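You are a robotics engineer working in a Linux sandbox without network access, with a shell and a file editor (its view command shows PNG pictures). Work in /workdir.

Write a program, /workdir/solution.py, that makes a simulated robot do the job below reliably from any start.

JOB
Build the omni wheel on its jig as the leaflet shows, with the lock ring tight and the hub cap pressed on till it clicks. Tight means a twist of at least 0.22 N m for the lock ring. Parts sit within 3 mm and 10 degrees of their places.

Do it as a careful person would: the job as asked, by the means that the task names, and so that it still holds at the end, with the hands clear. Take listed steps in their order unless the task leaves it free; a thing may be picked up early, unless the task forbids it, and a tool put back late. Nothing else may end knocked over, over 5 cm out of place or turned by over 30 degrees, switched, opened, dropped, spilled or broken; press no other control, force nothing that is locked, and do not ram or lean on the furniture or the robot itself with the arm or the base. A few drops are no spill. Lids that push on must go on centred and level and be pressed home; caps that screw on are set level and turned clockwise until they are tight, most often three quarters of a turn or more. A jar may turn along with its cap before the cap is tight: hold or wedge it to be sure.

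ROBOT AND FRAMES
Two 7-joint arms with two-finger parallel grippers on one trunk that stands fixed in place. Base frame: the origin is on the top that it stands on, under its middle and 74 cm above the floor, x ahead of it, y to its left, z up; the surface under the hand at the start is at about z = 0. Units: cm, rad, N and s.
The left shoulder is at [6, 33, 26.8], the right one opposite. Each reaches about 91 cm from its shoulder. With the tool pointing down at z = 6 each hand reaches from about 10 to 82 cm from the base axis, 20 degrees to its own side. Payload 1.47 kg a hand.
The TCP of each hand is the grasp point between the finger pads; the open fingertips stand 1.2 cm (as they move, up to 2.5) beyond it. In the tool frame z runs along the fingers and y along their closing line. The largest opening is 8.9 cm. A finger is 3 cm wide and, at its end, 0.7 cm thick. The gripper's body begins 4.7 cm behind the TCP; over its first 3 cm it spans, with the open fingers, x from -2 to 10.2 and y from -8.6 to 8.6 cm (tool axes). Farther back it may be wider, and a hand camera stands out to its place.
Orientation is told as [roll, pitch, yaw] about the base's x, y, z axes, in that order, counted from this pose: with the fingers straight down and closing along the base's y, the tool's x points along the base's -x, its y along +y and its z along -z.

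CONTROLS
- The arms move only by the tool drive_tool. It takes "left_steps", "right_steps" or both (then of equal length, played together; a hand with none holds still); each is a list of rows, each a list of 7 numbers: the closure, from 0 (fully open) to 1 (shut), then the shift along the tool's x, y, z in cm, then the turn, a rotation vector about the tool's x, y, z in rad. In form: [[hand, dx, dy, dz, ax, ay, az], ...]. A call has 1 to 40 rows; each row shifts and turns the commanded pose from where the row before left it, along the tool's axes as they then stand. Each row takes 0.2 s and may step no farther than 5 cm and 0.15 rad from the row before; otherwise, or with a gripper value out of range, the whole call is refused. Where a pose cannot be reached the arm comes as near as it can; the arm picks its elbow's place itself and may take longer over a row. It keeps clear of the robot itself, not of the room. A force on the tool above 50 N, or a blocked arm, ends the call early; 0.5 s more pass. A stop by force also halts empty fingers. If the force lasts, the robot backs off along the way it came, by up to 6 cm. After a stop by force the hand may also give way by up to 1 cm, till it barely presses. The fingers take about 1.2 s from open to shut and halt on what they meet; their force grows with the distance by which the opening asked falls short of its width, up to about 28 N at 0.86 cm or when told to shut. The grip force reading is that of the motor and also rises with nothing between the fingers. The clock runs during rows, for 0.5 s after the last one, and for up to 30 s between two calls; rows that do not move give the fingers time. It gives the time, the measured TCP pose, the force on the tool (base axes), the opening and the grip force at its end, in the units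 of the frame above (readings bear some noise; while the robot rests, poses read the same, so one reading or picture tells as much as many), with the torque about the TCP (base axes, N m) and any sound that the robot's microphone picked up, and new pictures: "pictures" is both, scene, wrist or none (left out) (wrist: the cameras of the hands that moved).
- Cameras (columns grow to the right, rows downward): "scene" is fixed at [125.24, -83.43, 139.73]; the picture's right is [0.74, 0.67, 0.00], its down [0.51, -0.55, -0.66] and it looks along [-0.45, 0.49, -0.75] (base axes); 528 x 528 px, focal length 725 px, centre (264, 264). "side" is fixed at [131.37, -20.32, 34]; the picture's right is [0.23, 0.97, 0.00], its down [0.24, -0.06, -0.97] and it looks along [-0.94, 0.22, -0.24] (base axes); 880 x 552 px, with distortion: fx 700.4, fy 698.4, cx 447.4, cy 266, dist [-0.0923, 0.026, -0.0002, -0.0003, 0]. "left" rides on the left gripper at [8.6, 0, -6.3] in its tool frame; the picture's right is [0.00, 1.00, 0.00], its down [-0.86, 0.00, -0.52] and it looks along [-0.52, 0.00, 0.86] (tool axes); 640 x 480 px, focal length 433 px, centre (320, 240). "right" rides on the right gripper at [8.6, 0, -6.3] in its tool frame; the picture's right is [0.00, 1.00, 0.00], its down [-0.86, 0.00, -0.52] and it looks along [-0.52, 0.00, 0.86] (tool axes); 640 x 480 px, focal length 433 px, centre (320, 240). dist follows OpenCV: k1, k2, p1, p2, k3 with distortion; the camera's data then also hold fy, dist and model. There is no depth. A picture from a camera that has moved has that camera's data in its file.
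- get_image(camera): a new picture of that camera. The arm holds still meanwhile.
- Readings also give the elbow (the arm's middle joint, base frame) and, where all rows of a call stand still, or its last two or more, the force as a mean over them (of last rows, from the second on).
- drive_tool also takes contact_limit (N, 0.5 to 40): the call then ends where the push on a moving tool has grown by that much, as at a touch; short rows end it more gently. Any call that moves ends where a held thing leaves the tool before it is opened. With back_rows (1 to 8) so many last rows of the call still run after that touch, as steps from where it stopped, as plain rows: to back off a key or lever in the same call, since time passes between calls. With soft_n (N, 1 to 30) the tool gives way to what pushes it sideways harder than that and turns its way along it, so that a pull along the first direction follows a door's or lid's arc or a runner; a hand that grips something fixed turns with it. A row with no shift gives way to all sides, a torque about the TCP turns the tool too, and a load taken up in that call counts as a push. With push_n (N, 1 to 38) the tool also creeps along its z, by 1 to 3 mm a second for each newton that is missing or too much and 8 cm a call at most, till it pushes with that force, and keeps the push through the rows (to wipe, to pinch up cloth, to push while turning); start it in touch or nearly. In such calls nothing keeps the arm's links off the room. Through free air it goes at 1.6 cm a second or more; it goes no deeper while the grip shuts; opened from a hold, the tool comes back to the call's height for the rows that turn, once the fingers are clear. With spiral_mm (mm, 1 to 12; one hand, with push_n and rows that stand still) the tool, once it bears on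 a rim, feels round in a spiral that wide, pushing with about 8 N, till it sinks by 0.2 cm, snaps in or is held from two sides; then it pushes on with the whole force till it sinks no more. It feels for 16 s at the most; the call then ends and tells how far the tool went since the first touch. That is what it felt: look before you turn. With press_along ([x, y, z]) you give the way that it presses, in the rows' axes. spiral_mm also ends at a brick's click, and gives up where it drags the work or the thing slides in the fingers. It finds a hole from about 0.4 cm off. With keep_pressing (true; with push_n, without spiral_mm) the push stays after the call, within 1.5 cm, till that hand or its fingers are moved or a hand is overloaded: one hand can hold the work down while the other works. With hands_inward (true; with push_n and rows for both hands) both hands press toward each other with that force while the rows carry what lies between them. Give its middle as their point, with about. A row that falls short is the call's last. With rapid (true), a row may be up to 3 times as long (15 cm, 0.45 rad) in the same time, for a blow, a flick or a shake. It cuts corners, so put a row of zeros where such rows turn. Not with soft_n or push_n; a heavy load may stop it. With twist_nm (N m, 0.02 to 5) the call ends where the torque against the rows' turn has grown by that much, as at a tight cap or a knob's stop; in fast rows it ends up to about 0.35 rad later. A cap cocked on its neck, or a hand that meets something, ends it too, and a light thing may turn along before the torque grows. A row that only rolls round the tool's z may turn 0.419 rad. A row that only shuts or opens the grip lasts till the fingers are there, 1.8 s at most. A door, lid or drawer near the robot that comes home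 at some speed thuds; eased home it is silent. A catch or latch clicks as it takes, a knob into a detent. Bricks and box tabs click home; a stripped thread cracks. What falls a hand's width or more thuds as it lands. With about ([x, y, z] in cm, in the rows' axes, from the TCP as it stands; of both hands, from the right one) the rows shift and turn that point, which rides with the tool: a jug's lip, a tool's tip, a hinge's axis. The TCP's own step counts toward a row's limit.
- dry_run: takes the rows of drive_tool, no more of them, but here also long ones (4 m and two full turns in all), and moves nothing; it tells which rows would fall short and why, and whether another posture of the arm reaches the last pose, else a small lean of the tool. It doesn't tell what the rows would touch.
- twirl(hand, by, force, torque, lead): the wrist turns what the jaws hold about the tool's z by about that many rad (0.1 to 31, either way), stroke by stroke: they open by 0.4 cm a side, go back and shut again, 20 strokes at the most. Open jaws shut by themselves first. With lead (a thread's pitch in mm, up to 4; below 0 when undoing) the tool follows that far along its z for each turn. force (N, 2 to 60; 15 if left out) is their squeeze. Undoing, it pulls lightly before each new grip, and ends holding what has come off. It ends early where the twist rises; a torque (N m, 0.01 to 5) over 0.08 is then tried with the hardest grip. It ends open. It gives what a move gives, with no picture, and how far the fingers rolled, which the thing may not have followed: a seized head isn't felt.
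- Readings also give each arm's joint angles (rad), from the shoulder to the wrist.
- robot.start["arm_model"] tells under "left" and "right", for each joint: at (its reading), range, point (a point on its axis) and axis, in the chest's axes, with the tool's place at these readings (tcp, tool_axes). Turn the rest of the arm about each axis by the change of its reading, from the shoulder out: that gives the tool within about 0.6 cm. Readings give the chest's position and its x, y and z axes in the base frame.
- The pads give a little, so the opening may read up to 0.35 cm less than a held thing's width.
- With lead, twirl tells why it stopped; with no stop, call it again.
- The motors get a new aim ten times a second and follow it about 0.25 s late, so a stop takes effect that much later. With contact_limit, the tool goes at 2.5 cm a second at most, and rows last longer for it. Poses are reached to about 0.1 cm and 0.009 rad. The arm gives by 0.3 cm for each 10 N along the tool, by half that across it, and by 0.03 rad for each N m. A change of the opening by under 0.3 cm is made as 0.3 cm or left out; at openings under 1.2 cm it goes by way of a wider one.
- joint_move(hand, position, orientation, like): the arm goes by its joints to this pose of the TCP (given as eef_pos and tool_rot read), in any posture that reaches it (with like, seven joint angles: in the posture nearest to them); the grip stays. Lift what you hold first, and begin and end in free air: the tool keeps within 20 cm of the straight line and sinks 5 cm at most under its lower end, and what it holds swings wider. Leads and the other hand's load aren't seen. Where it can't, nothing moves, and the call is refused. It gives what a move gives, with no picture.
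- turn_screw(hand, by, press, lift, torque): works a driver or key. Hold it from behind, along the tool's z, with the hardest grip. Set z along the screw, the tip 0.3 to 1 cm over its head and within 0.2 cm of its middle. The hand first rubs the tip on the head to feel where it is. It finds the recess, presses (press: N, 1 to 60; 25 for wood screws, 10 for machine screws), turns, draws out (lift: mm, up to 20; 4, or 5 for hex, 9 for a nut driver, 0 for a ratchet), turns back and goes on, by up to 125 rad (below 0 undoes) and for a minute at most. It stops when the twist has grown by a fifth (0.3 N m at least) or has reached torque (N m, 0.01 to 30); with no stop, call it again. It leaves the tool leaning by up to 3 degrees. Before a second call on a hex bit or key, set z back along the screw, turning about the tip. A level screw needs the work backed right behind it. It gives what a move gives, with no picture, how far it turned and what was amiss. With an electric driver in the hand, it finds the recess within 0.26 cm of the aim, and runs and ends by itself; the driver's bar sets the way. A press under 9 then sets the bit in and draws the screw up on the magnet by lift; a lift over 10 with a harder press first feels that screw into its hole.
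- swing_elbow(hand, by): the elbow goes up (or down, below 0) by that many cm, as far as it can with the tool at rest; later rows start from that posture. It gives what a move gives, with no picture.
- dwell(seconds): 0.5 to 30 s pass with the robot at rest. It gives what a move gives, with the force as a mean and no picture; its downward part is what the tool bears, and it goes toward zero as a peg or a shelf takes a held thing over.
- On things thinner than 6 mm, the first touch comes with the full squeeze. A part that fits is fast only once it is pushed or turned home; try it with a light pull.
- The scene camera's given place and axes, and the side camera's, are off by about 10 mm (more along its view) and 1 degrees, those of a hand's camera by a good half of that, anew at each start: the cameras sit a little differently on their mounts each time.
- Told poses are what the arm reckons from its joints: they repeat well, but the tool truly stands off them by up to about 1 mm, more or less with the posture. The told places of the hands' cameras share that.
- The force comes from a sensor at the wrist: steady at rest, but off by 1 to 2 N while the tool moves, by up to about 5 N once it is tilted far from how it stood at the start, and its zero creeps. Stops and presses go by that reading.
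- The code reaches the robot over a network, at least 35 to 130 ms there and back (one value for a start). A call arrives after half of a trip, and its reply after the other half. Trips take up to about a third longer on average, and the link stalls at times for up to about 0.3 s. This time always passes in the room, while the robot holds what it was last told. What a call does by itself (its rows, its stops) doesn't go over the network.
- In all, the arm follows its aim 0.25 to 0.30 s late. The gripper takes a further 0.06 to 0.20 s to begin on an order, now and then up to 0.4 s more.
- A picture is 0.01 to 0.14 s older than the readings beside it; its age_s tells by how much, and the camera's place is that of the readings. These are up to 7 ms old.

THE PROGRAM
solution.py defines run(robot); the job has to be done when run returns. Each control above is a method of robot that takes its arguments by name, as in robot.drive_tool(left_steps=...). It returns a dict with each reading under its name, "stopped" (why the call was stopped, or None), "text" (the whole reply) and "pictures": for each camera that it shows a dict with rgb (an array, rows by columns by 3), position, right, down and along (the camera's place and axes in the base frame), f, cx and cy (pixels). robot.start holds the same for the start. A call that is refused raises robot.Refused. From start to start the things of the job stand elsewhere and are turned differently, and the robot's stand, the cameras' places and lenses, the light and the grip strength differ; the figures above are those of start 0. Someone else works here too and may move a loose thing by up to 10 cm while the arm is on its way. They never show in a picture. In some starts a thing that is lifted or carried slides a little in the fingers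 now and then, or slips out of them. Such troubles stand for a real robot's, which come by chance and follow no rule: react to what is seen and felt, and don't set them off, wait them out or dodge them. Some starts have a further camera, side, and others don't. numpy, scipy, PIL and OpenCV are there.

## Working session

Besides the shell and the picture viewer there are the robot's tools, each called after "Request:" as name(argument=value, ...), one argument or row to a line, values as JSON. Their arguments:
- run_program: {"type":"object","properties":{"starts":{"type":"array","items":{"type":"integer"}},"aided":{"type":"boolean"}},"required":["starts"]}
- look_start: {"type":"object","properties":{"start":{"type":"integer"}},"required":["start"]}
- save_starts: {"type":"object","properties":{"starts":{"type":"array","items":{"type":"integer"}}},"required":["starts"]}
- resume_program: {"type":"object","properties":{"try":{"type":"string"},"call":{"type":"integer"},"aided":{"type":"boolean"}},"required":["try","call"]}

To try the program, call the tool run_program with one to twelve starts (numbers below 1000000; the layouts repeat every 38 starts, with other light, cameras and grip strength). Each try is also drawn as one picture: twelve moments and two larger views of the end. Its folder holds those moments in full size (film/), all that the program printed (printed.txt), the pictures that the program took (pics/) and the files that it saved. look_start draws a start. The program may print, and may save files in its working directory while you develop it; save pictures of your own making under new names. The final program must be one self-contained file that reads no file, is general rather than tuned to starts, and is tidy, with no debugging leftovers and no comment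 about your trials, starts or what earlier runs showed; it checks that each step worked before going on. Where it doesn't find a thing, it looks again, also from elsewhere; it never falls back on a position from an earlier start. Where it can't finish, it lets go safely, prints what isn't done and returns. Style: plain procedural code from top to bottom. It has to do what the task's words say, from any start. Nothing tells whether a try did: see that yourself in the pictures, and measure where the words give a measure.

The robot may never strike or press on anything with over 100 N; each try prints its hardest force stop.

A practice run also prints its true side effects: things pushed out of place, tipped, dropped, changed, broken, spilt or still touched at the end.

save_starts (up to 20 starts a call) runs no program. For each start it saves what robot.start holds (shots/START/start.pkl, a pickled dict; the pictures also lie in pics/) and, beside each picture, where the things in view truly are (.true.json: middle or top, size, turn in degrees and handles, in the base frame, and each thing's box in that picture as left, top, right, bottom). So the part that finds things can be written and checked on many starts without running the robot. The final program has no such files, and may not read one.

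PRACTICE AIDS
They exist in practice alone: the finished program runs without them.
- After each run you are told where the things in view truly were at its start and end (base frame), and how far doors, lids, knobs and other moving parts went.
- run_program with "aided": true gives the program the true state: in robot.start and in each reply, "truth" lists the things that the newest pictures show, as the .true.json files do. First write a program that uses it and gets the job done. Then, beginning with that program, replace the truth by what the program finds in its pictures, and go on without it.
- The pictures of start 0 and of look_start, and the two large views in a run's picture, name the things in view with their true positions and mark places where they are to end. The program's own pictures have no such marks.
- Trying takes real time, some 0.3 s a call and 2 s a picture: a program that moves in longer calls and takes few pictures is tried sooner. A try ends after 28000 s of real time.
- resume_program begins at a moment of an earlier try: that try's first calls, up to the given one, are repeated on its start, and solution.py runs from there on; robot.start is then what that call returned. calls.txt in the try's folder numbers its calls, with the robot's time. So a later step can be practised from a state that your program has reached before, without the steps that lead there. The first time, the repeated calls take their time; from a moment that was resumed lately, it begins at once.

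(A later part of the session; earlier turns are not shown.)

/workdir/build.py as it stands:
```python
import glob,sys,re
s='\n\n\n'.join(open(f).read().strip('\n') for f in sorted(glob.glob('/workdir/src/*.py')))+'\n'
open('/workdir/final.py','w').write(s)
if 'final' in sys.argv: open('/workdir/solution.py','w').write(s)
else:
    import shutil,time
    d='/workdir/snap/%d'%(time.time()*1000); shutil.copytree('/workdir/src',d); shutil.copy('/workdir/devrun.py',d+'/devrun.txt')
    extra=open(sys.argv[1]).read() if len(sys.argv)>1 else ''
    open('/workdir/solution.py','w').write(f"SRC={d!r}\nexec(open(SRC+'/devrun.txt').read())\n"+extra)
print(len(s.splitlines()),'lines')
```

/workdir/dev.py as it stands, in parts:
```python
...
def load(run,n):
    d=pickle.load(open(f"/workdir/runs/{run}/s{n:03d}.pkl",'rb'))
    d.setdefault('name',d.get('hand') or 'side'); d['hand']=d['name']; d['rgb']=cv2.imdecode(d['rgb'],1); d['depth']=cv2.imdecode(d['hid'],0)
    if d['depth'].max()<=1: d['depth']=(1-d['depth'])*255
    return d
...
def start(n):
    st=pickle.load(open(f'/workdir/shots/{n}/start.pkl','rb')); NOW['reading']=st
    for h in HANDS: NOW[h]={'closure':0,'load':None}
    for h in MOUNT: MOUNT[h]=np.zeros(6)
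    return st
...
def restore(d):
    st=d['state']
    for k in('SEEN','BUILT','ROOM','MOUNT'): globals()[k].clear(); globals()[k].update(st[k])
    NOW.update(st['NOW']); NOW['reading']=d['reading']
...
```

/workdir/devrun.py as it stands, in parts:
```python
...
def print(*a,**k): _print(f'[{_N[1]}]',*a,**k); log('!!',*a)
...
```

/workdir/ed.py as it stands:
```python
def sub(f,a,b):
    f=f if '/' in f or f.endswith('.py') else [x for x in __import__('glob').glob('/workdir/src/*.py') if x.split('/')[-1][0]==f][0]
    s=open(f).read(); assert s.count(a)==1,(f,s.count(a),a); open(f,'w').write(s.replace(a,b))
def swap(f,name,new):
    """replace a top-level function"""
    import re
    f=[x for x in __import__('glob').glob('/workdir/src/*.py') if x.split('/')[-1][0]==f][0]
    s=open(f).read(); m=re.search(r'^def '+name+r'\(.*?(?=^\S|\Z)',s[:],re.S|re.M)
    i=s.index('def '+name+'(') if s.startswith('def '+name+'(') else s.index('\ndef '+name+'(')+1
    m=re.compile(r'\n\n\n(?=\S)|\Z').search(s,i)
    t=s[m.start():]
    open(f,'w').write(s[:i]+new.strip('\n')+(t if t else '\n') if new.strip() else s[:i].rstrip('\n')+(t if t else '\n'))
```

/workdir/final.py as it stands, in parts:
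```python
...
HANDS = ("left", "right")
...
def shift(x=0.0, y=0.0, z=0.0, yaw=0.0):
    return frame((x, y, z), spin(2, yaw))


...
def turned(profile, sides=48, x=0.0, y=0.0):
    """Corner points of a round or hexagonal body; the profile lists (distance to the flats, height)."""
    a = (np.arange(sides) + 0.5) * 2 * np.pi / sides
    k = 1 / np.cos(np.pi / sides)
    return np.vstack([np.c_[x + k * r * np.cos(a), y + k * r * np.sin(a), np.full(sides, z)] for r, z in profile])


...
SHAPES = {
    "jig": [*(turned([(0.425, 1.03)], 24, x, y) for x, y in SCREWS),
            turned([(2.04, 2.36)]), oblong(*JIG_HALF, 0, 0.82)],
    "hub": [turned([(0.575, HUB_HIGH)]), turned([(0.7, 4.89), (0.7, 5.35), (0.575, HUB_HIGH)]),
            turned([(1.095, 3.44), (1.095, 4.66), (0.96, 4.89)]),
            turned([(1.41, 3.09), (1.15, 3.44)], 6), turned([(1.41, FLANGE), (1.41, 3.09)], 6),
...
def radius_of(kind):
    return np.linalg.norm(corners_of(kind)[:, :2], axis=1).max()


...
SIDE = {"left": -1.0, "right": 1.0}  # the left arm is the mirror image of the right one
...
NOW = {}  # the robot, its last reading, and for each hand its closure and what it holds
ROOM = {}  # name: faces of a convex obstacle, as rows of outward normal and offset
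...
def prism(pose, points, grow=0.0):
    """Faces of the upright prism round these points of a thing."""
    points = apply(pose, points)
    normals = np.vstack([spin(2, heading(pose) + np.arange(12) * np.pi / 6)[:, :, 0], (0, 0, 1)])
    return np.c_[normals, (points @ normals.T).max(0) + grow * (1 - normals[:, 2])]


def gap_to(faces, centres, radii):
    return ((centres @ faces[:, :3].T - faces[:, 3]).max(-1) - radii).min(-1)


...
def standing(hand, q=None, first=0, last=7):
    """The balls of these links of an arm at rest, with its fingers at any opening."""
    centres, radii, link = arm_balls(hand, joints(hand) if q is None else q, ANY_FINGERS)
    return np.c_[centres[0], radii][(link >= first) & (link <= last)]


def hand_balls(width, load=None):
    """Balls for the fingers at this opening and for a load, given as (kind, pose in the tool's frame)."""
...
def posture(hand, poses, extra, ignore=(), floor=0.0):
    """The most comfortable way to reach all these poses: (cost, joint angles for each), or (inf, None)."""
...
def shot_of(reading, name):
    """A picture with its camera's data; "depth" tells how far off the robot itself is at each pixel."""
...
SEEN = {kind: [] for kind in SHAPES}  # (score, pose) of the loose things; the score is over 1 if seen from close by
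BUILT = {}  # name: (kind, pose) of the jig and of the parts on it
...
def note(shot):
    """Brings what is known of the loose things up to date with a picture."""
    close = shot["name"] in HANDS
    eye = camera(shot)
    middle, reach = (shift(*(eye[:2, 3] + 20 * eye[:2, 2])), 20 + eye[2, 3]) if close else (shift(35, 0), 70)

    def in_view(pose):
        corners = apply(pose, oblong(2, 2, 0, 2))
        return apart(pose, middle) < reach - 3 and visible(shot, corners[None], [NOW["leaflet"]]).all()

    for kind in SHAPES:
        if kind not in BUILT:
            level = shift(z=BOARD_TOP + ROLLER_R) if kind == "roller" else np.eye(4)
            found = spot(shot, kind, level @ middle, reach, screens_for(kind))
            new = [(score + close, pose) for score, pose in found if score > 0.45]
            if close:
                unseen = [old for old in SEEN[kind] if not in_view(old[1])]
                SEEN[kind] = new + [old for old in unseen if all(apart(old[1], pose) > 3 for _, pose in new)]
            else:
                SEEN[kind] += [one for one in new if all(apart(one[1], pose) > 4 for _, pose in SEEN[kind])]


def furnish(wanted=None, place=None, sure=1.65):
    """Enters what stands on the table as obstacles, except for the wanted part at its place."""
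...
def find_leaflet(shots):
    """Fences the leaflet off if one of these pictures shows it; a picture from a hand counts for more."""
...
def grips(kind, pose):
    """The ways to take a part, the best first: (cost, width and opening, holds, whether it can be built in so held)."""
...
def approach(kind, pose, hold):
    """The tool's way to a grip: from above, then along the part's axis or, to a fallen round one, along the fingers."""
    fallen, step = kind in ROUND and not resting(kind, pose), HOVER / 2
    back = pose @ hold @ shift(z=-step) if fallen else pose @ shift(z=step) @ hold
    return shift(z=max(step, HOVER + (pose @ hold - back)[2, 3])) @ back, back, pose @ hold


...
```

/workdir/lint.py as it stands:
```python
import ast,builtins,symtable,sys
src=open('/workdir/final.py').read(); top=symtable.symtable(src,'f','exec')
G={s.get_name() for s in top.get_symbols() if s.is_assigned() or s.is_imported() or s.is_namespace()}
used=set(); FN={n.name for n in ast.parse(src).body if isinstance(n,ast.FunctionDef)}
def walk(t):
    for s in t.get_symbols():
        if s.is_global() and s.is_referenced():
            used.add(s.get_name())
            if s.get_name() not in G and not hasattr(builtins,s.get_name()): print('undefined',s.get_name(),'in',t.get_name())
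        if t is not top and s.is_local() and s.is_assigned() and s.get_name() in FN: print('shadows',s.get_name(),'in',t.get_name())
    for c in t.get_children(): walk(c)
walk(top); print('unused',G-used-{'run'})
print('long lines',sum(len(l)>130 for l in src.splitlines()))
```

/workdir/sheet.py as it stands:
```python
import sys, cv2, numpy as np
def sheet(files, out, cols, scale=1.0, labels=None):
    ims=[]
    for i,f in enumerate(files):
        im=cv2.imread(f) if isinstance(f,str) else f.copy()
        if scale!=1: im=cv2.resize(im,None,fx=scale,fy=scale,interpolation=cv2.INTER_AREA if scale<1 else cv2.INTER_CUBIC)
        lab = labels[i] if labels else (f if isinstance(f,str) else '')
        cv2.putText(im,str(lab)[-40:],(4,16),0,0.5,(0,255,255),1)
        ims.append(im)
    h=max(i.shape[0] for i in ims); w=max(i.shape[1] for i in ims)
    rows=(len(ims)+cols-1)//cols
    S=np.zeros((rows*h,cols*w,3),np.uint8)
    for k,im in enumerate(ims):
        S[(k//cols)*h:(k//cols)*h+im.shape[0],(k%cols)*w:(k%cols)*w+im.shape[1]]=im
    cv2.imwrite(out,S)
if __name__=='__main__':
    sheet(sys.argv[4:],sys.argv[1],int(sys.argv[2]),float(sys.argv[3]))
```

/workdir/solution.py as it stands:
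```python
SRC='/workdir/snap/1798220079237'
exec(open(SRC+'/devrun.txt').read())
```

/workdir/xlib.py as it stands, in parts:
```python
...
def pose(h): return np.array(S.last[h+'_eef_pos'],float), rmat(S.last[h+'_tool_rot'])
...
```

```bash
cd /workdir; PYTHONPATH=. python3 - <<'EOF'
from ed import *
sub('f','''    for kind in SHAPES:
        if kind not in BUILT:
''','''    def off_the_feet(pose):
        return all(gap_to(ROOM[hand], pose[None, :3, 3], 0) > 1.2 for hand in HANDS)

    for kind in SHAPES:
        if kind not in BUILT:
''')
sub('f','''for score, pose in found if score > 0.45]
''','''for score, pose in found if score > 0.45 and off_the_feet(pose)]
''')
EOF
python3 wrapl.py -v; python3 lint.py; python3 - <<'EOF'
from dev import *
class R: pass
for n in (2083,):
    st=start(n); r=R(); r.start=st
    NOW.update(robot=r,reading=st,heard='',busy=None,ready=[])
    for hand in HANDS: ROOM[hand]=prism(shift(6,-33*SIDE[hand]),turned([(6.6,1.3)]))
    NOW["arms at start"]=np.vstack([standing(h) for h in HANDS])
    shots=[shot_of(st,n) for n in st['pictures']]; find_leaflet(shots)
    for s in shots: note(s)
    for k in SEEN: print(k,[(round(float(s),2),p[:2,3].round(0).tolist()) for s,p in SEEN[k]])
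    print([float(gap_to(ROOM['right'],np.array([[6+d,-33,0]]),0)) for d in (0,5,7.6,8,9)])
EOF
python3 build.py; df -h /workdir | tail -1
```

```text
unused set()
long lines 0
jig [(1.66, [42.0, -4.0]), (0.45, [40.0, -7.0])]
hub [(0.93, [15.0, -2.0]), (0.47, [36.0, 1.0])]
grooved plate [(1.45, [43.0, -1.0]), (0.78, [28.0, 10.0])]
cover plate [(0.77, [37.0, 28.0])]
roller [(1.49, [35.0, -32.0]), (1.49, [36.0, -32.0]), (1.49, [35.0, -32.0]), (1.49, [36.0, -32.0]), (0.68, [32.0, -27.0]), (0.68, [21.0, -27.0]), (0.68, [26.0, -27.0]), (0.66, [21.0, -36.0]), (0.53, [26.0, -35.0]), (0.67, [34.0, -24.0]), (0.65, [23.0, -32.0]), (0.6, [28.0, -24.0]), (0.6, [28.0, -32.0])]
lock ring [(0.97, [29.0, -16.0])]
hub cap [(1.58, [42.0, 10.0]), (1.58, [42.0, 10.0]), (1.48, [36.0, -27.0]), (1.48, [36.0, -34.0]), (0.53, [34.0, -21.0])]
board [(0.57, [27.0, -31.0])]
[-1.3, -1.3, 1.0000000000000018, 1.4000000000000021, 2.400000000000002]
1901 lines
/dev/vda        252G   21G   61G  25% /
```

Request:
run_program(
  starts=[2108,2117,2119,2121,2123,2125,2127,2129,2131,2133,2135,2137],
  aided=true,
)

```text
start 2108: the program ran to its end; ended at 765 s after 484 calls; force stops 0; side effects: none; picture: runs/064_start2108/film.png
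truly, at the start (base frame, cm): wheel hub middle [29.8, -31.7, 2.8], turned -124.0 degrees; grooved plate middle [27.4, 24.7, 0.5], turned 166.0 degrees; cover plate middle [52.5, 17.4, 0.7], turned -166.0 degrees; roller middle [29.6, -42.9, 2.4], turned 170.0 degrees; roller middle [28.1, -50.7, 2.4], turned -10.0 degrees; roller middle [34.5, -43.7, 2.4], turned 170.0 degrees; roller middle [33.0, -51.6, 2.4], turned -10.0 degrees; roller middle [39.4, -44.6, 2.4], turned 170.0 degrees; roller middle [38.1, -52.5, 2.4], turned 170.0 degrees; lock ring middle [11.8, -20.2, 0.6], turned -77.0 degrees; hub cap middle [38.5, -31.8, 0.8], turned 37.0 degrees; wheel leaflet middle [58.3, -17.1, 13.3], turned -102.0 degrees; roller board middle [33.8, -47.7, 0.7], turned -100.0 degrees
truly, at the end (base frame, cm): wheel hub middle [36.5, -15.0, 5.3], turned -94.0 degrees; grooved plate middle [36.5, -15.0, 4.2], turned 144.0 degrees; cover plate middle [36.5, -15.0, 5.3], turned 145.0 degrees; roller middle [32.3, -11.9, 4.3], turned 145.0 degrees; roller middle [37.0, -9.8, 4.3], turned -96.0 degrees; roller middle [41.2, -12.8, 4.3], turned -155.0 degrees; roller middle [36.0, -20.1, 4.3], turned -95.0 degrees; roller middle [31.8, -17.2, 4.3], turned 24.0 degrees; roller middle [40.8, -18.0, 4.3], turned 144.0 degrees; lock ring middle [36.5, -15.0, 6.5], turned -70.0 degrees; hub cap middle [36.5, -15.0, 8.2], turned 65.0 degrees; wheel leaflet middle [58.3, -17.1, 13.3], turned -102.0 degrees; roller board middle [33.6, -47.6, 0.7], turned -100.0 degrees
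[79] grooved plate: it is not where it seemed to be
[484] The wheel is built.

start 2117: the program ran to its end; ended at 780 s after 492 calls; force stops 0; side effects: none; picture: runs/064_start2117/film.png
truly, at the start (base frame, cm): wheel hub middle [40.6, -14.0, 2.8], turned -104.0 degrees; grooved plate middle [17.5, -3.8, 0.5], turned 178.0 degrees; cover plate middle [35.6, 5.3, 0.7], turned -115.0 degrees; roller middle [30.1, -46.0, 2.4], turned -150.0 degrees; roller middle [34.0, -53.0, 2.4], turned 30.0 degrees; roller middle [34.4, -43.5, 2.4], turned -150.0 degrees; roller middle [38.3, -50.5, 2.4], turned 30.0 degrees; roller middle [38.8, -41.1, 2.4], turned -150.0 degrees; roller middle [42.8, -48.0, 2.4], turned -150.0 degrees; lock ring middle [14.8, -42.2, 0.6], turned 120.0 degrees; hub cap middle [45.6, -26.8, 0.8], turned -134.0 degrees; wheel leaflet middle [59.6, -29.2, 13.3], turned -88.0 degrees
truly, at the end (base frame, cm): wheel hub middle [31.5, -25.0, 5.3], turned -95.0 degrees; grooved plate middle [31.5, -25.0, 4.2], turned -154.0 degrees; cover plate middle [31.5, -25.0, 5.3], turned -155.0 degrees; roller middle [31.1, -30.1, 4.3], turned 86.0 degrees; roller middle [31.9, -19.8, 4.3], turned -95.0 degrees; roller middle [27.2, -22.0, 4.3], turned -34.0 degrees; roller middle [35.8, -27.9, 4.3], turned -34.0 degrees; roller middle [36.2, -22.8, 4.3], turned 26.0 degrees; roller middle [26.8, -27.2, 4.3], turned 26.0 degrees; lock ring middle [31.5, -25.0, 6.5], turned -155.0 degrees; hub cap middle [31.5, -25.0, 8.2], turned -164.0 degrees; wheel leaflet middle [59.6, -29.2, 13.3], turned -88.0 degrees; roller board middle [36.3, -47.1, 0.7], turned -60.0 degrees
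[492] The wheel is built.

start 2119: the program ran to its end; ended at 769 s after 484 calls; force stops 0; side effects: none; picture: runs/064_start2119/film.png
truly, at the start (base frame, cm): wheel hub middle [52.8, 14.2, 2.8], turned -9.0 degrees; grooved plate middle [72.9, 0.4, 0.5], turned -62.0 degrees; cover plate middle [75.0, -20.6, 0.7], turned 95.0 degrees; roller middle [37.6, 8.7, 2.4], turned 64.0 degrees; roller middle [30.4, 12.3, 2.4], turned -116.0 degrees; roller middle [35.4, 4.2, 2.4], turned 64.0 degrees; roller middle [28.2, 7.8, 2.4], turned -116.0 degrees; roller middle [33.2, -0.3, 2.4], turned 64.0 degrees; roller middle [26.0, 3.2, 2.4], turned 64.0 degrees; lock ring middle [45.6, -18.0, 0.6], turned -94.0 degrees; hub cap middle [27.8, -11.0, 0.8], turned 105.0 degrees; wheel leaflet middle [43.3, -36.0, 13.3], turned 180.0 degrees; roller board middle [31.8, 6.0, 0.7], turned 154.0 degrees
truly, at the end (base frame, cm): wheel hub middle [50.0, -6.5, 5.3], turned -5.0 degrees; grooved plate middle [50.0, -6.5, 4.2], turned -66.0 degrees; cover plate middle [50.0, -6.5, 5.3], turned 114.0 degrees; roller middle [53.0, -2.3, 4.3], turned 54.0 degrees; roller middle [47.9, -1.8, 4.3], turned 114.0 degrees; roller middle [55.2, -7.0, 4.3], turned -6.0 degrees; roller middle [44.8, -6.0, 4.3], turned -6.0 degrees; roller middle [47.0, -10.8, 4.3], turned 54.0 degrees; roller middle [52.1, -11.2, 4.3], turned -66.0 degrees; lock ring middle [50.0, -6.5, 6.5], turned -103.0 degrees; hub cap middle [50.0, -6.5, 8.2], turned 91.0 degrees; roller board middle [31.8, 5.9, 0.7], turned 154.0 degrees; wheel leaflet middle [43.3, -36.0, 13.3], turned 180.0 degrees
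[74] grooved plate: it has been moved
[484] The wheel is built.

start 2121: the program ran to its end; ended at 758 s after 467 calls; force stops 0; side effects: none; picture: runs/064_start2121/film.png
truly, at the start (base frame, cm): wheel hub middle [15.8, -0.9, 2.8], turned 96.0 degrees; grooved plate middle [29.1, 12.2, 0.5], turned -77.0 degrees; cover plate middle [37.9, 30.4, 0.7], turned -138.0 degrees; roller middle [23.8, -24.3, 2.4], turned -179.0 degrees; roller middle [23.8, -32.3, 2.4], turned 1.0 degrees; roller middle [28.8, -24.2, 2.4], turned -179.0 degrees; roller middle [28.8, -32.2, 2.4], turned 1.0 degrees; roller middle [33.8, -24.1, 2.4], turned -179.0 degrees; roller middle [33.9, -32.1, 2.4], turned -179.0 degrees; lock ring middle [31.3, -13.7, 0.6], turned -66.0 degrees; hub cap middle [41.8, 10.1, 0.8], turned -60.0 degrees; wheel leaflet middle [68.5, -10.3, 13.3], turned -94.0 degrees; roller board middle [28.8, -28.2, 0.7], turned -89.0 degrees
truly, at the end (base frame, cm): wheel hub middle [41.5, -5.0, 5.3], turned 147.0 degrees; grooved plate middle [41.5, -5.0, 4.1], turned -95.0 degrees; cover plate middle [41.5, -5.0, 5.3], turned 145.0 degrees; roller middle [45.8, -7.9, 4.3], turned -35.0 degrees; roller middle [37.2, -2.0, 4.3], turned -35.0 degrees; roller middle [36.8, -7.2, 4.3], turned 25.0 degrees; roller middle [41.1, -10.2, 4.3], turned 86.0 degrees; roller middle [46.2, -2.8, 4.3], turned 25.0 degrees; roller middle [42.0, 0.2, 4.3], turned -95.0 degrees; lock ring middle [41.5, -5.0, 6.5], turned -74.0 degrees; hub cap middle [41.5, -5.0, 8.2], turned -76.0 degrees; wheel leaflet middle [68.5, -10.3, 13.3], turned -94.0 degrees; roller board middle [29.0, -28.2, 0.7], turned -89.0 degrees
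[38] hub: no hand reaches it
[218] roller: there is no room for the left arm
[467] The wheel is built.

start 2123: the program ran to its end; ended at 427 s after 221 calls; force stops 0; side effects: none; picture: runs/064_start2123/film.png
truly, at the start (base frame, cm): wheel hub middle [15.0, 8.8, 2.8], turned 9.0 degrees; grooved plate middle [-4.3, 15.8, 0.5], turned 52.0 degrees; cover plate middle [19.2, 26.2, 0.7], turned -153.0 degrees; roller middle [46.5, -17.3, 2.4], turned -148.0 degrees; roller middle [50.6, -24.2, 2.4], turned 32.0 degrees; roller middle [50.7, -14.7, 2.4], turned -148.0 degrees; roller middle [54.9, -21.5, 2.4], turned 32.0 degrees; roller middle [55.0, -12.1, 2.4], turned -148.0 degrees; roller middle [59.2, -18.9, 2.4], turned -148.0 degrees; lock ring middle [42.5, 7.1, 0.6], turned 163.0 degrees; hub cap middle [19.7, -24.8, 0.8], turned -158.0 degrees; wheel leaflet middle [55.3, 18.3, 13.3], turned -45.0 degrees; roller board middle [52.8, -18.1, 0.7], turned -58.0 degrees
truly, at the end (base frame, cm): wheel hub middle [7.4, 4.3, 2.8], turned 14.0 degrees; grooved plate middle [-4.3, 15.8, 0.5], turned 52.0 degrees; cover plate middle [19.2, 26.2, 0.7], turned -153.0 degrees; roller middle [46.5, -17.3, 2.4], turned -148.0 degrees; roller middle [50.6, -24.2, 2.4], turned 32.0 degrees; roller middle [50.7, -14.7, 2.4], turned -148.0 degrees; roller middle [54.9, -21.5, 2.4], turned 32.0 degrees; roller middle [55.0, -12.1, 2.4], turned -148.0 degrees; roller middle [59.2, -18.9, 2.4], turned -148.0 degrees; lock ring middle [42.5, 7.1, 0.6], turned 163.0 degrees; hub cap middle [19.7, -24.8, 0.8], turned -158.0 degrees
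[55] hub: it has been moved
[77] hub: no hand reaches it
[79] hub: no hand reaches it
[79] hub: no hand reaches it
[97] hub: no hand reaches it
[103] hub: no hand reaches it
[109] hub: no hand reaches it
[130] hub: no hand reaches it
[193] hub: no hand reaches it
[193] hub: no hand reaches it
[193] hub: no hand reaches it
[221] Stopped: the hub could not be put on.
[221] Not put on: hub, grooved plate, roller, cover plate, lock ring, hub cap.

start 2125: the program ran to its end; ended at 1189 s after 753 calls; force stops 0; side effects: none; picture: runs/064_start2125/film.png
truly, at the start (base frame, cm): wheel hub middle [25.8, -13.4, 2.8], turned -164.0 degrees; grooved plate middle [-4.7, 14.7, 0.5], turned -140.0 degrees; cover plate middle [18.0, 24.6, 0.7], turned -72.0 degrees; roller middle [39.6, -17.7, 2.4], turned -138.0 degrees; roller middle [44.9, -23.8, 2.4], turned 42.0 degrees; roller middle [43.4, -14.4, 2.4], turned -138.0 degrees; roller middle [48.6, -20.4, 2.4], turned 42.0 degrees; roller middle [47.1, -11.1, 2.4], turned -138.0 degrees; roller middle [52.4, -17.0, 2.4], turned -138.0 degrees; lock ring middle [16.1, -20.0, 0.6], turned 71.0 degrees; hub cap middle [45.7, 0.5, 0.8], turned 104.0 degrees; roller board middle [46.0, -17.4, 0.7], turned -48.0 degrees; wheel leaflet middle [54.4, 16.1, 13.3], turned -40.0 degrees
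truly, at the end (base frame, cm): wheel hub middle [25.8, 4.6, 5.3], turned -110.0 degrees; grooved plate middle [25.8, 4.6, 4.1], turned -110.0 degrees; cover plate middle [25.8, 4.6, 5.3], turned -50.0 degrees; roller middle [27.6, 9.5, 4.3], turned -110.0 degrees; roller middle [22.5, 8.6, 4.3], turned -50.0 degrees; roller middle [31.0, 5.5, 4.3], turned -170.0 degrees; roller middle [24.1, -0.3, 4.3], turned 70.0 degrees; roller middle [29.2, 0.6, 4.3], turned 130.0 degrees; roller middle [20.7, 3.8, 4.3], turned -170.0 degrees; lock ring middle [25.8, 4.6, 6.5], turned 76.0 degrees; hub cap middle [25.8, 4.6, 8.2], turned 89.0 degrees; wheel leaflet middle [54.4, 16.1, 13.3], turned -40.0 degrees; roller board middle [46.0, -17.4, 0.7], turned -48.0 degrees
[143] grooved plate: it slipped out of the fingers
[337] roller: it doesn't go on
[570] cover plate: it isn't home
[753] The wheel is built.

start 2127: the program ran to its end; ended at 821 s after 519 calls; force stops 0; side effects: none; picture: runs/064_start2127/film.png
truly, at the start (base frame, cm): wheel hub middle [48.4, -18.6, 2.8], turned 144.0 degrees; grooved plate middle [26.9, 11.4, 0.5], turned -65.0 degrees; cover plate middle [53.3, 13.2, 0.7], turned 13.0 degrees; roller middle [37.7, -35.9, 2.4], turned 150.0 degrees; roller middle [33.6, -42.8, 2.4], turned -30.0 degrees; roller middle [42.0, -38.5, 2.4], turned 150.0 degrees; roller middle [37.9, -45.3, 2.4], turned -30.0 degrees; roller middle [46.3, -41.0, 2.4], turned 150.0 degrees; roller middle [42.3, -47.9, 2.4], turned 150.0 degrees; lock ring middle [21.3, -20.0, 0.6], turned -98.0 degrees; hub cap middle [25.9, -12.3, 0.8], turned -133.0 degrees; roller board middle [40.0, -41.9, 0.7], turned -120.0 degrees; wheel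 leaflet middle [65.4, -28.2, 13.3], turned -93.0 degrees
truly, at the end (base frame, cm): wheel hub middle [36.5, -20.0, 5.3], turned 145.0 degrees; grooved plate middle [36.5, -20.0, 4.2], turned -95.0 degrees; cover plate middle [36.5, -20.0, 5.3], turned -35.0 degrees; roller middle [37.0, -14.8, 4.3], turned 85.0 degrees; roller middle [40.8, -23.0, 4.3], turned 145.0 degrees; roller middle [31.9, -22.2, 4.3], turned -155.0 degrees; roller middle [32.2, -17.0, 4.3], turned -35.0 degrees; roller middle [41.2, -17.8, 4.3], turned -155.0 degrees; roller middle [36.1, -25.2, 4.3], turned 85.0 degrees; lock ring middle [36.5, -20.0, 6.5], turned -106.0 degrees; hub cap middle [36.5, -20.0, 8.2], turned -133.0 degrees; roller board middle [39.8, -41.8, 0.7], turned -120.0 degrees; wheel leaflet middle [65.4, -28.2, 13.3], turned -93.0 degrees
[87] grooved plate: it slipped out of the fingers
[519] The wheel is built.

start 2129: the program ran to its end; ended at 748 s after 480 calls; force stops 0; side effects: none; picture: runs/064_start2129/film.png
truly, at the start (base frame, cm): wheel hub middle [31.8, 14.8, 2.8], turned -154.0 degrees; grooved plate middle [-9.3, 18.3, 0.5], turned -15.0 degrees; cover plate middle [18.5, 27.4, 0.7], turned 134.0 degrees; roller middle [33.3, -25.7, 2.4], turned -112.0 degrees; roller middle [40.7, -28.7, 2.4], turned 68.0 degrees; roller middle [35.1, -21.0, 2.4], turned -112.0 degrees; roller middle [42.5, -24.1, 2.4], turned 68.0 degrees; roller middle [37.0, -16.4, 2.4], turned -112.0 degrees; roller middle [44.4, -19.3, 2.4], turned -112.0 degrees; lock ring middle [49.2, -1.3, 0.6], turned 31.0 degrees; hub cap middle [11.5, 5.8, 0.8], turned -99.0 degrees; wheel leaflet middle [51.6, 21.4, 13.3], turned -44.0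 degrees; roller board middle [38.8, -22.6, 0.7], turned -22.0 degrees
truly, at the end (base frame, cm): wheel hub middle [25.8, 4.6, 5.3], turned -170.0 degrees; grooved plate middle [25.8, 4.6, 4.1], turned -110.0 degrees; cover plate middle [25.8, 4.6, 5.3], turned -171.0 degrees; roller middle [30.9, 5.5, 4.3], turned 10.0 degrees; roller middle [24.0, -0.2, 4.3], turned -110.0 degrees; roller middle [20.6, 3.7, 4.3], turned 9.0 degrees; roller middle [22.5, 8.6, 4.3], turned -51.0 degrees; roller middle [27.6, 9.5, 4.3], turned 70.0 degrees; roller middle [29.1, 0.6, 4.3], turned 130.0 degrees; lock ring middle [25.8, 4.6, 6.5], turned 117.0 degrees; hub cap middle [25.8, 4.6, 8.2], turned -84.0 degrees; wheel leaflet middle [51.6, 21.4, 13.3], turned -44.0 degrees; roller board middle [38.8, -22.7, 0.7], turned -22.0 degrees
[86] grooved plate: joint_move was refused: it found no way there; nothing moved
[478] The wheel is built.

start 2131: the program ran to its end; ended at 810 s after 536 calls; force stops 0; side effects: none; picture: runs/064_start2131/film.png
truly, at the start (base frame, cm): wheel hub middle [52.2, 8.0, 2.8], turned -104.0 degrees; grooved plate middle [85.9, 13.8, 0.5], turned 125.0 degrees; cover plate middle [81.7, -8.1, 0.7], turned 17.0 degrees; roller middle [37.7, 13.3, 2.4], turned 93.0 degrees; roller middle [29.7, 13.0, 2.4], turned -87.0 degrees; roller middle [37.9, 8.3, 2.4], turned 93.0 degrees; roller middle [29.9, 8.0, 2.4], turned -87.0 degrees; roller middle [38.1, 3.3, 2.4], turned 93.0 degrees; roller middle [30.1, 3.0, 2.4], turned 93.0 degrees; lock ring middle [23.3, -9.7, 0.6], turned 40.0 degrees; hub cap middle [63.4, -12.7, 0.8], turned -66.0 degrees; wheel leaflet middle [42.0, -35.1, 13.3], turned 177.0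 degrees; roller board middle [33.9, 8.2, 0.7], turned -177.0 degrees
truly, at the end (base frame, cm): wheel hub middle [50.0, -6.5, 5.3], turned -124.0 degrees; grooved plate middle [50.0, -6.5, 4.2], turned -5.0 degrees; cover plate middle [50.0, -6.5, 5.3], turned -5.0 degrees; roller middle [53.0, -2.2, 4.3], turned 55.0 degrees; roller middle [52.2, -11.2, 4.3], turned -65.0 degrees; roller middle [55.2, -6.9, 4.3], turned 175.0 degrees; roller middle [47.0, -10.8, 4.3], turned 55.0 degrees; roller middle [47.8, -1.9, 4.3], turned 115.0 degrees; roller middle [44.8, -6.1, 4.3], turned -5.0 degrees; lock ring middle [50.0, -6.5, 6.5], turned 37.0 degrees; hub cap middle [50.0, -6.5, 8.2], turned -51.0 degrees; roller board middle [33.9, 8.3, 0.7], turned -178.0 degrees; wheel leaflet middle [42.0, -35.1, 13.3], turned 177.0 degrees
[536] The wheel is built.

start 2133: the program ran to its end; ended at 691 s after 458 calls; force stops 0; side effects: none; picture: runs/064_start2133/film.png
truly, at the start (base frame, cm): wheel hub middle [41.2, -18.2, 2.8], turned 141.0 degrees; grooved plate middle [70.7, 11.4, 0.5], turned 45.0 degrees; cover plate middle [78.4, -14.2, 0.7], turned -116.0 degrees; roller middle [33.9, -0.1, 2.4], turned 64.0 degrees; roller middle [26.8, 3.4, 2.4], turned -116.0 degrees; roller middle [31.8, -4.6, 2.4], turned 64.0 degrees; roller middle [24.6, -1.1, 2.4], turned -116.0 degrees; roller middle [29.6, -9.1, 2.4], turned 64.0 degrees; roller middle [22.4, -5.7, 2.4], turned 64.0 degrees; lock ring middle [25.1, -18.1, 0.6], turned -146.0 degrees; hub cap middle [54.0, 9.2, 0.8], turned 125.0 degrees; wheel leaflet middle [42.4, -33.9, 13.3], turned -180.0 degrees; roller board middle [28.2, -2.9, 0.7], turned 154.0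 degrees
truly, at the end (base frame, cm): wheel hub middle [50.0, -6.5, 5.3], turned 176.0 degrees; grooved plate middle [50.0, -6.5, 4.2], turned -4.0 degrees; cover plate middle [50.0, -6.5, 5.3], turned -124.0 degrees; roller middle [52.2, -11.2, 4.3], turned 116.0 degrees; roller middle [52.9, -2.2, 4.3], turned -124.0 degrees; roller middle [47.7, -1.9, 4.3], turned 116.0 degrees; roller middle [47.1, -10.8, 4.3], turned -124.0 degrees; roller middle [55.2, -6.9, 4.3], turned 176.0 degrees; roller middle [44.9, -6.2, 4.3], turned 176.0 degrees; lock ring middle [50.0, -6.5, 6.5], turned -138.0 degrees; hub cap middle [50.0, -6.5, 8.2], turned 110.0 degrees; wheel leaflet middle [42.4, -33.9, 13.3], turned -180.0 degrees; roller board middle [28.2, -2.9, 0.7], turned 154.0 degrees
[458] The wheel is built.

start 2135: the program ran to its end; ended at 743 s after 462 calls; force stops 0; side effects: none; picture: runs/064_start2135/film.png
truly, at the start (base frame, cm): wheel hub middle [28.2, -14.7, 2.8], turned 44.0 degrees; grooved plate middle [36.8, 10.7, 0.5], turned -68.0 degrees; cover plate middle [55.3, 27.6, 0.7], turned -130.0 degrees; roller middle [29.8, -29.2, 2.4], turned 159.0 degrees; roller middle [26.8, -36.6, 2.4], turned -21.0 degrees; roller middle [34.4, -31.0, 2.4], turned 159.0 degrees; roller middle [31.4, -38.5, 2.4], turned -21.0 degrees; roller middle [39.1, -32.9, 2.4], turned 159.0 degrees; roller middle [36.2, -40.3, 2.4], turned 159.0 degrees; lock ring middle [50.0, -24.4, 0.6], turned 150.0 degrees; hub cap middle [38.0, -18.5, 0.8], turned 60.0 degrees; roller board middle [32.9, -34.8, 0.7], turned -111.0 degrees; wheel leaflet middle [68.8, -5.7, 13.3], turned -85.0 degrees
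truly, at the end (base frame, cm): wheel hub middle [41.5, -5.0, 5.3], turned 85.0 degrees; grooved plate middle [41.5, -5.0, 4.1], turned -95.0 degrees; cover plate middle [41.5, -5.0, 5.3], turned -156.0 degrees; roller middle [36.8, -7.2, 4.3], turned 26.0 degrees; roller middle [45.8, -8.0, 4.3], turned 145.0 degrees; roller middle [37.3, -2.0, 4.3], turned -35.0 degrees; roller middle [41.1, -10.2, 4.3], turned 85.0 degrees; roller middle [42.0, 0.2, 4.3], turned 85.0 degrees; roller middle [46.2, -2.8, 4.3], turned 25.0 degrees; lock ring middle [41.5, -5.0, 6.5], turned 149.0 degrees; hub cap middle [41.5, -5.0, 8.2], turned 74.0 degrees; wheel leaflet middle [68.8, -5.7, 13.3], turned -85.0 degrees; roller board middle [33.1, -34.8, 0.7], turned -111.0 degrees
[462] The wheel is built.

start 2137: the program ran to its end; ended at 817 s after 514 calls; force stops 0; side effects: none; picture: runs/064_start2137/film.png
truly, at the start (base frame, cm): wheel hub middle [24.3, -30.6, 2.8], turned 152.0 degrees; grooved plate middle [1.4, 14.5, 0.5], turned -104.0 degrees; cover plate middle [29.0, 0.6, 0.7], turned -153.0 degrees; roller middle [20.1, -40.9, 2.4], turned -178.0 degrees; roller middle [20.3, -48.9, 2.4], turned 2.0 degrees; roller middle [25.1, -40.7, 2.4], turned -178.0 degrees; roller middle [25.3, -48.7, 2.4], turned 2.0 degrees; roller middle [30.1, -40.5, 2.4], turned -178.0 degrees; roller middle [30.4, -48.5, 2.4], turned -178.0 degrees; lock ring middle [10.3, -21.5, 0.6], turned -13.0 degrees; hub cap middle [37.4, -32.7, 0.8], turned -145.0 degrees; wheel leaflet middle [52.7, -28.3, 13.3], turned -93.0 degrees; roller board middle [25.2, -44.7, 0.7], turned -88.0 degrees
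truly, at the end (base frame, cm): wheel hub middle [26.5, -15.0, 5.3], turned 145.0 degrees; grooved plate middle [26.5, -15.0, 4.2], turned -156.0 degrees; cover plate middle [26.5, -15.0, 5.3], turned -155.0 degrees; roller middle [21.8, -17.2, 4.3], turned 24.0 degrees; roller middle [26.0, -20.1, 4.3], turned -95.0 degrees; roller middle [30.8, -18.0, 4.3], turned -35.0 degrees; roller middle [22.3, -12.0, 4.3], turned 145.0 degrees; roller middle [31.3, -12.8, 4.3], turned -156.0 degrees; roller middle [27.0, -9.8, 4.3], turned 84.0 degrees; lock ring middle [26.5, -15.0, 6.5], turned 158.0 degrees; hub cap middle [26.5, -15.0, 8.2], turned -145.0 degrees; wheel leaflet middle [52.7, -28.3, 13.3], turned -93.0 degrees; roller board middle [25.3, -44.7, 0.7], turned -88.0 degrees
[514] The wheel is built.
```

```bash
cd /workdir; grep -v "fit fit_round\|seen_in_hand" runs/064_start2123/log.txt | sed -n 1,32p | cut -c1-200; echo; grep -B3 -A3 '!!' runs/064_start2121/log.txt | cut -c1-220 | sed -n 8,16p;  grep -B3 -A2 '!! gro' runs/064_start2129/log.txt | cut -c1-220
```

```text
[0 t=0 r=57] fence (54.10 18.00 0.00 y-44.9 t0.0) 1.5
[25 t=64 r=133]   fit calibrate jig [3, 4, 5, 6] (29.37 1.00 -0.00 y134.9 t0.1) 0.97  [ 0.09  0.44 -1.19  0.46 -0.57  0.57]
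[29 t=74 r=159] fence (55.30 18.00 0.00 y-43.7 t0.0) 1.5
[47 t=102 r=179]   fit calibrate jig [8, 9, 10, 11] (29.41 0.96 -0.00 y135.0 t0.1) 0.89  [-0.14  0.4  -0.59 -0.75  0.11  0.22]
[47 t=102 r=184] plan_grip hub (16.32 8.89 0.00 y0.0 t0.0) left lean -0.00 direct True q [ 1.17 -0.28  0.    2.98  0.    0.44 -2.5 ]
[51 t=111 r=190] fit_round hub [12] (15.00 8.73 0.00 y8.4 t0.0) 0.83 mid [15.    8.73  2.8 ] tilt 0 truth [([15.0, 8.8, 2.8], 0)] [9.0]
[51 t=111 r=191] plan_grip hub (15.00 8.73 0.00 y8.4 t0.0) left lean -0.00 direct True q [ 1.22 -0.29 -0.    2.99  0.    0.44 -2.3 ]
[55 t=116 r=195] fit_round hub [12, 13] (14.99 8.74 0.03 y8.4 t0.0) 0.37 mid [14.99  8.74  2.83] tilt 0 truth [([7.4, 4.3, 2.8], 0)] [14.0]
[55 t=116 r=195]   fit take hub [13] (14.99 8.74 0.00 y8.4 t0.0) 0.00   err 7.59 4.44 0.00 yaw -6 
[55 t=116 r=196] !! hub: it has been moved
[67 t=132 r=213] hunt hub 0.67 mid [8.14 3.83 2.84] tilt 4 truth [([7.4, 4.3, 2.8], 0)]
[67 t=132 r=214] hunt hub 0.76 mid [8.52 3.94 1.63] tilt 119 truth [([7.4, 4.3, 2.8], 0)]
[67 t=132 r=220] polish hub [14, 15, 16] 0.81 mid [7.49 4.23 2.8 ] tilt 0 truth [([7.4, 4.3, 2.8], 0)]
[67 t=132 r=228] polish hub [14, 15, 16] 0.81 mid [7.49 4.23 2.8 ] tilt 0 truth [([7.4, 4.3, 2.8], 0)]
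[77 t=160 r=254] hunt hub 0.56 mid [8.28 4.2  2.85] tilt 2 truth [([7.4, 4.3, 2.8], 0)]
[77 t=160 r=256] hunt hub 0.55 mid [8.26 4.06 2.89] tilt 5 truth [([7.4, 4.3, 2.8], 0)]
[77 t=160 r=261] polish hub [17, 18, 19] 0.79 mid [7.47 4.23 2.7 ] tilt 0 truth [([7.4, 4.3, 2.8], 0)]
[77 t=160 r=267] polish hub [17, 18, 19] 0.80 mid [7.47 4.23 2.69] tilt 1 truth [([7.4, 4.3, 2.8], 0)]
[77 t=160 r=267] examine hub mid [7.47 4.23 2.82] tilt 1 truth [([7.4, 4.3, 2.8], 0)]
[77 t=160 r=275] !! hub: no hand reaches it
[79 t=160 r=292] !! hub: no hand reaches it
[79 t=160 r=293] !! hub: no hand reaches it
[88 t=197 r=312] hunt hub 0.40 mid [9.39 1.32 2.73] tilt 71 truth [([7.4, 4.3, 2.8], 0)]
[88 t=197 r=314] hunt hub 0.53 mid [8.94 1.89 1.37] tilt 108 truth [([7.4, 4.3, 2.8], 0)]
[88 t=197 r=318] polish hub [22, 23, 24] 0.42 mid [9.44 2.64 2.6 ] tilt 105 truth [([7.4, 4.3, 2.8], 0)]
[88 t=197 r=324] polish hub [22, 23, 24] 0.50 mid [8.01 2.52 3.79] tilt 103 truth [([7.4, 4.3, 2.8], 0)]
[97 t=224 r=348] hunt hub 0.44 mid [8.37 4.12 2.72] tilt 0 truth [([7.4, 4.3, 2.8], 0)]
[97 t=224 r=349] hunt hub 0.52 mid [8.5  3.41 2.38] tilt 141 truth [([7.4, 4.3, 2.8], 0)]
[97 t=224 r=354] polish hub [25, 26, 27] 0.74 mid [7.45 4.26 2.63] tilt 1 truth [([7.4, 4.3, 2.8], 0)]
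[97 t=224 r=358] polish hub [25, 26, 27] 0.42 mid [8.18 3.3  2.21] tilt 146 truth [([7.4, 4.3, 2.8], 0)]
[97 t=224 r=358] examine hub mid [7.45 4.26 2.83] tilt 1 truth [([7.4, 4.3, 2.8], 0)]
[97 t=224 r=368] !! hub: no hand reaches it

--
[215 t=351 r=452] judge ('roller', 5) True [-0.08  0.09 -0.08  0.   -0.01  0.  ]
[215 t=351 r=452] mount =========== roller done
[215 t=351 r=452] plan_grip roller (23.46 -32.09 2.35 y0.0 t0.0) left lean 0.00 direct True q [ 1.31  0.92  0.    1.2  -0.    1.03  1.31]
[218 t=356 r=455] !! roller: there is no room for the left arm
[218 t=356 r=455] plan_grip roller (34.79 -32.09 2.35 y0.0 t0.0) right lean 0.00 direct True q [ 0.03 -0.21 -0.    2.89 -0.    0.46  0.03]
[224 t=366 r=463]   fit fit_round roller [53] (34.16 -32.08 2.69 y-89.1 t0.0) 0.94   err 0.16 0.02 0.29 yaw -0 
[224 t=366 r=463] fit_round roller [53] (34.16 -32.08 2.69 y-89.1 t0.0) 0.94 mid [ 34.16 -32.08   2.69] tilt 0 truth [([34.0, -32.1, 2.4], 90)] [-30.0]
--
[86 t=153 r=237] plan_grip grooved plate (-9.30 18.36 0.00 y45.0 t0.0) left lean 0.00 direct True q [ 1.66 -0.55  1.08  3.08  1.    0.58  2.02]
[86 t=153 r=238] refused left [ 1.72 -1.05  0.79  3.01  0.74  1.15  2.1 ] [ 1.64 -1.13  0.86  3.    0.81  1.22  2.02] [ 2.35 -0.45  0.02  1.1   0.01  2.5  -1.63]
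[86 t=153 r=238] refused left [ 1.72 -1.05  0.79  3.01  0.74  1.15  2.1 ] [ 1.69 -1.08  0.81  3.01  0.77  1.17  2.07] [ 2.35 -0.45  0.02  1.1   0.01  2.5  -1.63]
[86 t=153 r=238] !! grooved plate: joint_move was refused: it found no way there; nothing moved
[86 t=153 r=239] plan_grip grooved plate (-9.28 18.60 0.00 y45.8 t0.0) right lean -0.00 direct True q [ 0.94  0.92  1.06  1.89 -1.    0.98 -1.99]
[99 t=177 r=258]   fit fit_round grooved plate [21] (-9.38 18.19 0.00 y44.9 t0.0) 0.89   err -0.08 -0.11 0.00 yaw -0 
```

View /workdir/runs/064_start2123/film.png

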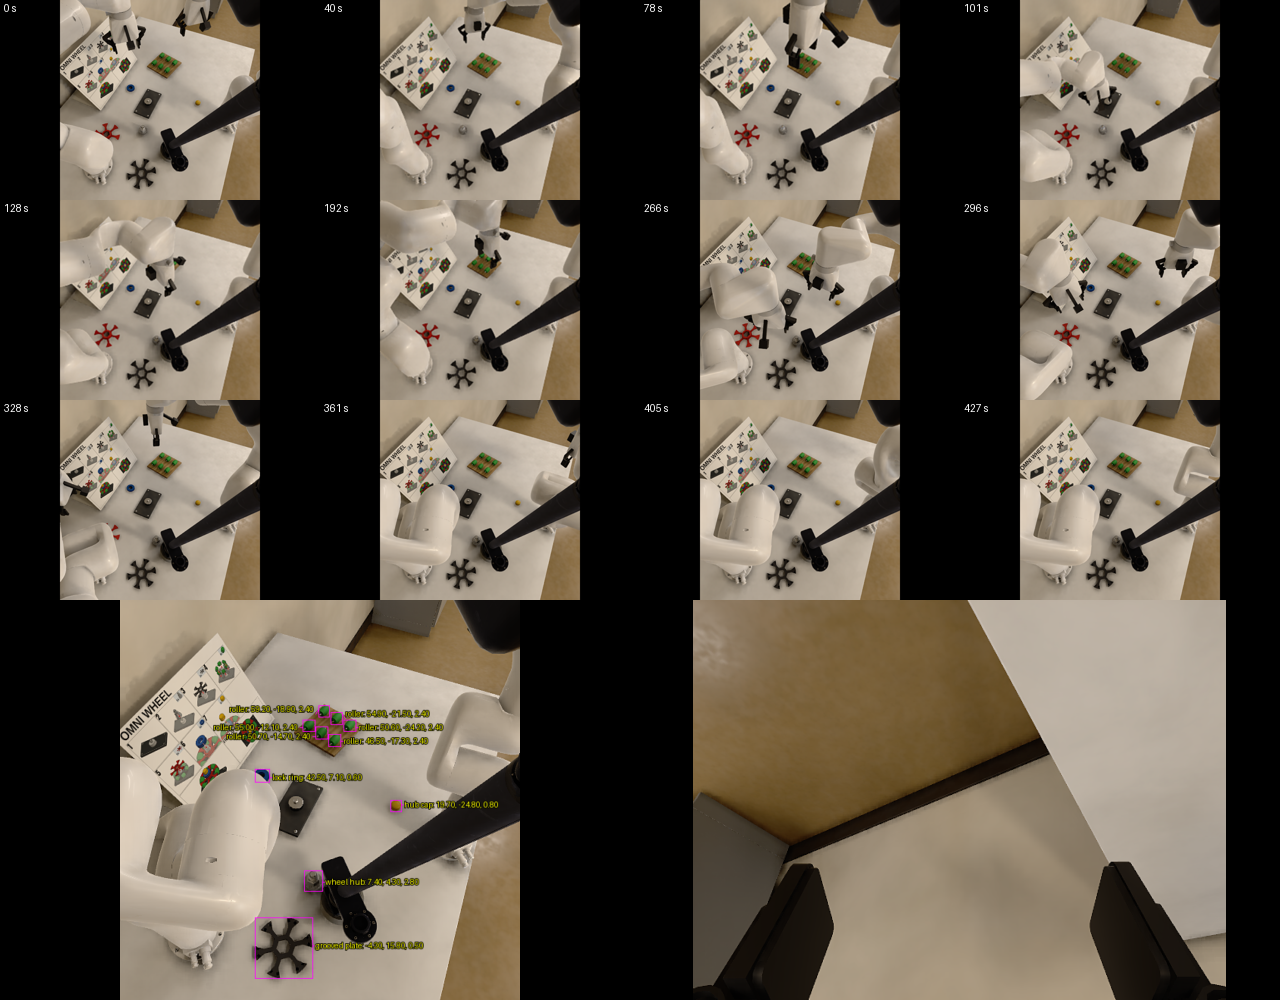

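```bash
cd /workdir; cat > t45.py <<'EOF'
from dev import *
import sys
from multiprocessing import Pool
d=load('064_start2123',12); restore(d)
for k in SEEN: SEEN[k]=[]
furnish()
def flat(pose,hold,far=8):
    g=pose@hold; w=g[:3,2]*[1,1,0]; n=np.linalg.norm(w)
    if n<.05: return None
    b=shift(*(-far*w/n+[0,0,.3]))@g
    return shift(z=HOVER)@b,b,shift(*(-far/2*w/n))@g,g
def along(pose,hold,far=9):
    g=pose@hold; b=g@shift(z=-far)
    return shift(z=max(3,HOVER+(g-b)[2,3]))@b,b,g@shift(z=-far/2),g
def test(a):
    kind,x,y=a; pose=shift(x,y,0,.25)
    if np.hypot(x,y)<4.6+radius_of(kind)*(.85 if 'plate' in kind else 1): return ' '
    for mark,f in (('.',lambda p,h:approach(kind,p,h)),('a',along),('f',flat)):
        for price,jaws,options,_ in grips(kind,pose):
            for hand in (('left','right') if y>0 else ('right','left')):
                for hold in options:
                    w=f(pose,hold)
                    if w is not None and posture(hand,w,hand_balls(jaws[1]),(),-.6)[1] is not None: return mark
    return 'X'
if __name__=='__main__':
    with Pool(2) as P:
        for kind in sys.argv[1:]:
            xs=np.arange(-10,17,2); ys=np.arange(14,-1,-2)
            R=P.map(test,[(kind,x,y) for y in ys for x in xs],1)
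            print(kind); print('   ',' '.join('%3d'%x for x in xs))
            for j,y in enumerate(ys): print('%3d'%y,' '.join('%3s'%c for c in R[j*len(xs):(j+1)*len(xs)]),flush=True)
EOF
time OMP_NUM_THREADS=1 timeout 570 python3 t45.py hub "hub cap" "cover plate"
```

```text
hub
    -10  -8  -6  -4  -2   0   2   4   6   8  10  12  14  16
 14   .   .   .   .   .   .   .   .   .   .   .   .   .   .
 12   .   .   .   .   .   .   .   .   .   .   .   .   .   .
 10   .   .   .   .   .   .   .   .   .   .   .   .   .   .
  8   .   .   .   .   .   .   .   .   .   .   .   .   .   .
  6   .   .   .   X               a   a   .   .   .   .   .
  4   a   a   X                       a   .   .   .   .   .
  2   a   X                               a   a   .   .   .
  0   X   X                               a   a   .   .   .
hub cap
    -10  -8  -6  -4  -2   0   2   4   6   8  10  12  14  16
 14   .   .   .   .   .   .   .   .   .   .   .   .   .   .
 12   .   .   .   .   .   .   .   .   .   .   .   .   .   .
 10   .   .   .   .   .   .   .   .   .   .   .   .   .   .
  8   .   .   .   .   .   .   .   .   .   .   .   .   .   .
  6   .   a   a   a   X   X   X   a   a   .   .   .   .   .
  4   a   a   a                       a   a   .   .   .   .
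  2   a   X   X                       X   a   .   .   .   .
  0   X   X   X                       X   a   a   .   .   .
cover plate
    -10  -8  -6  -4  -2   0   2   4   6   8  10  12  14  16
 14   .   .   .   .   .   .   .   .   .   .   .   .   .   .
 12   .   .   .   .   .   .   .   .   .   .   .   .   .   .
 10   .   .   .   .   .   .   .   .   .   .   .   .   .   .
  8   .   .   .                       .   .   .   .   .   .
  6   .   .                               .   .   .   .   .
  4   .                                       .   .   .   .
  2   .                                       .   .   .   .
  0   .                                       .   .   .   .
real	5m13.389s
user	9m17.473s
sys	0m59.241s
```

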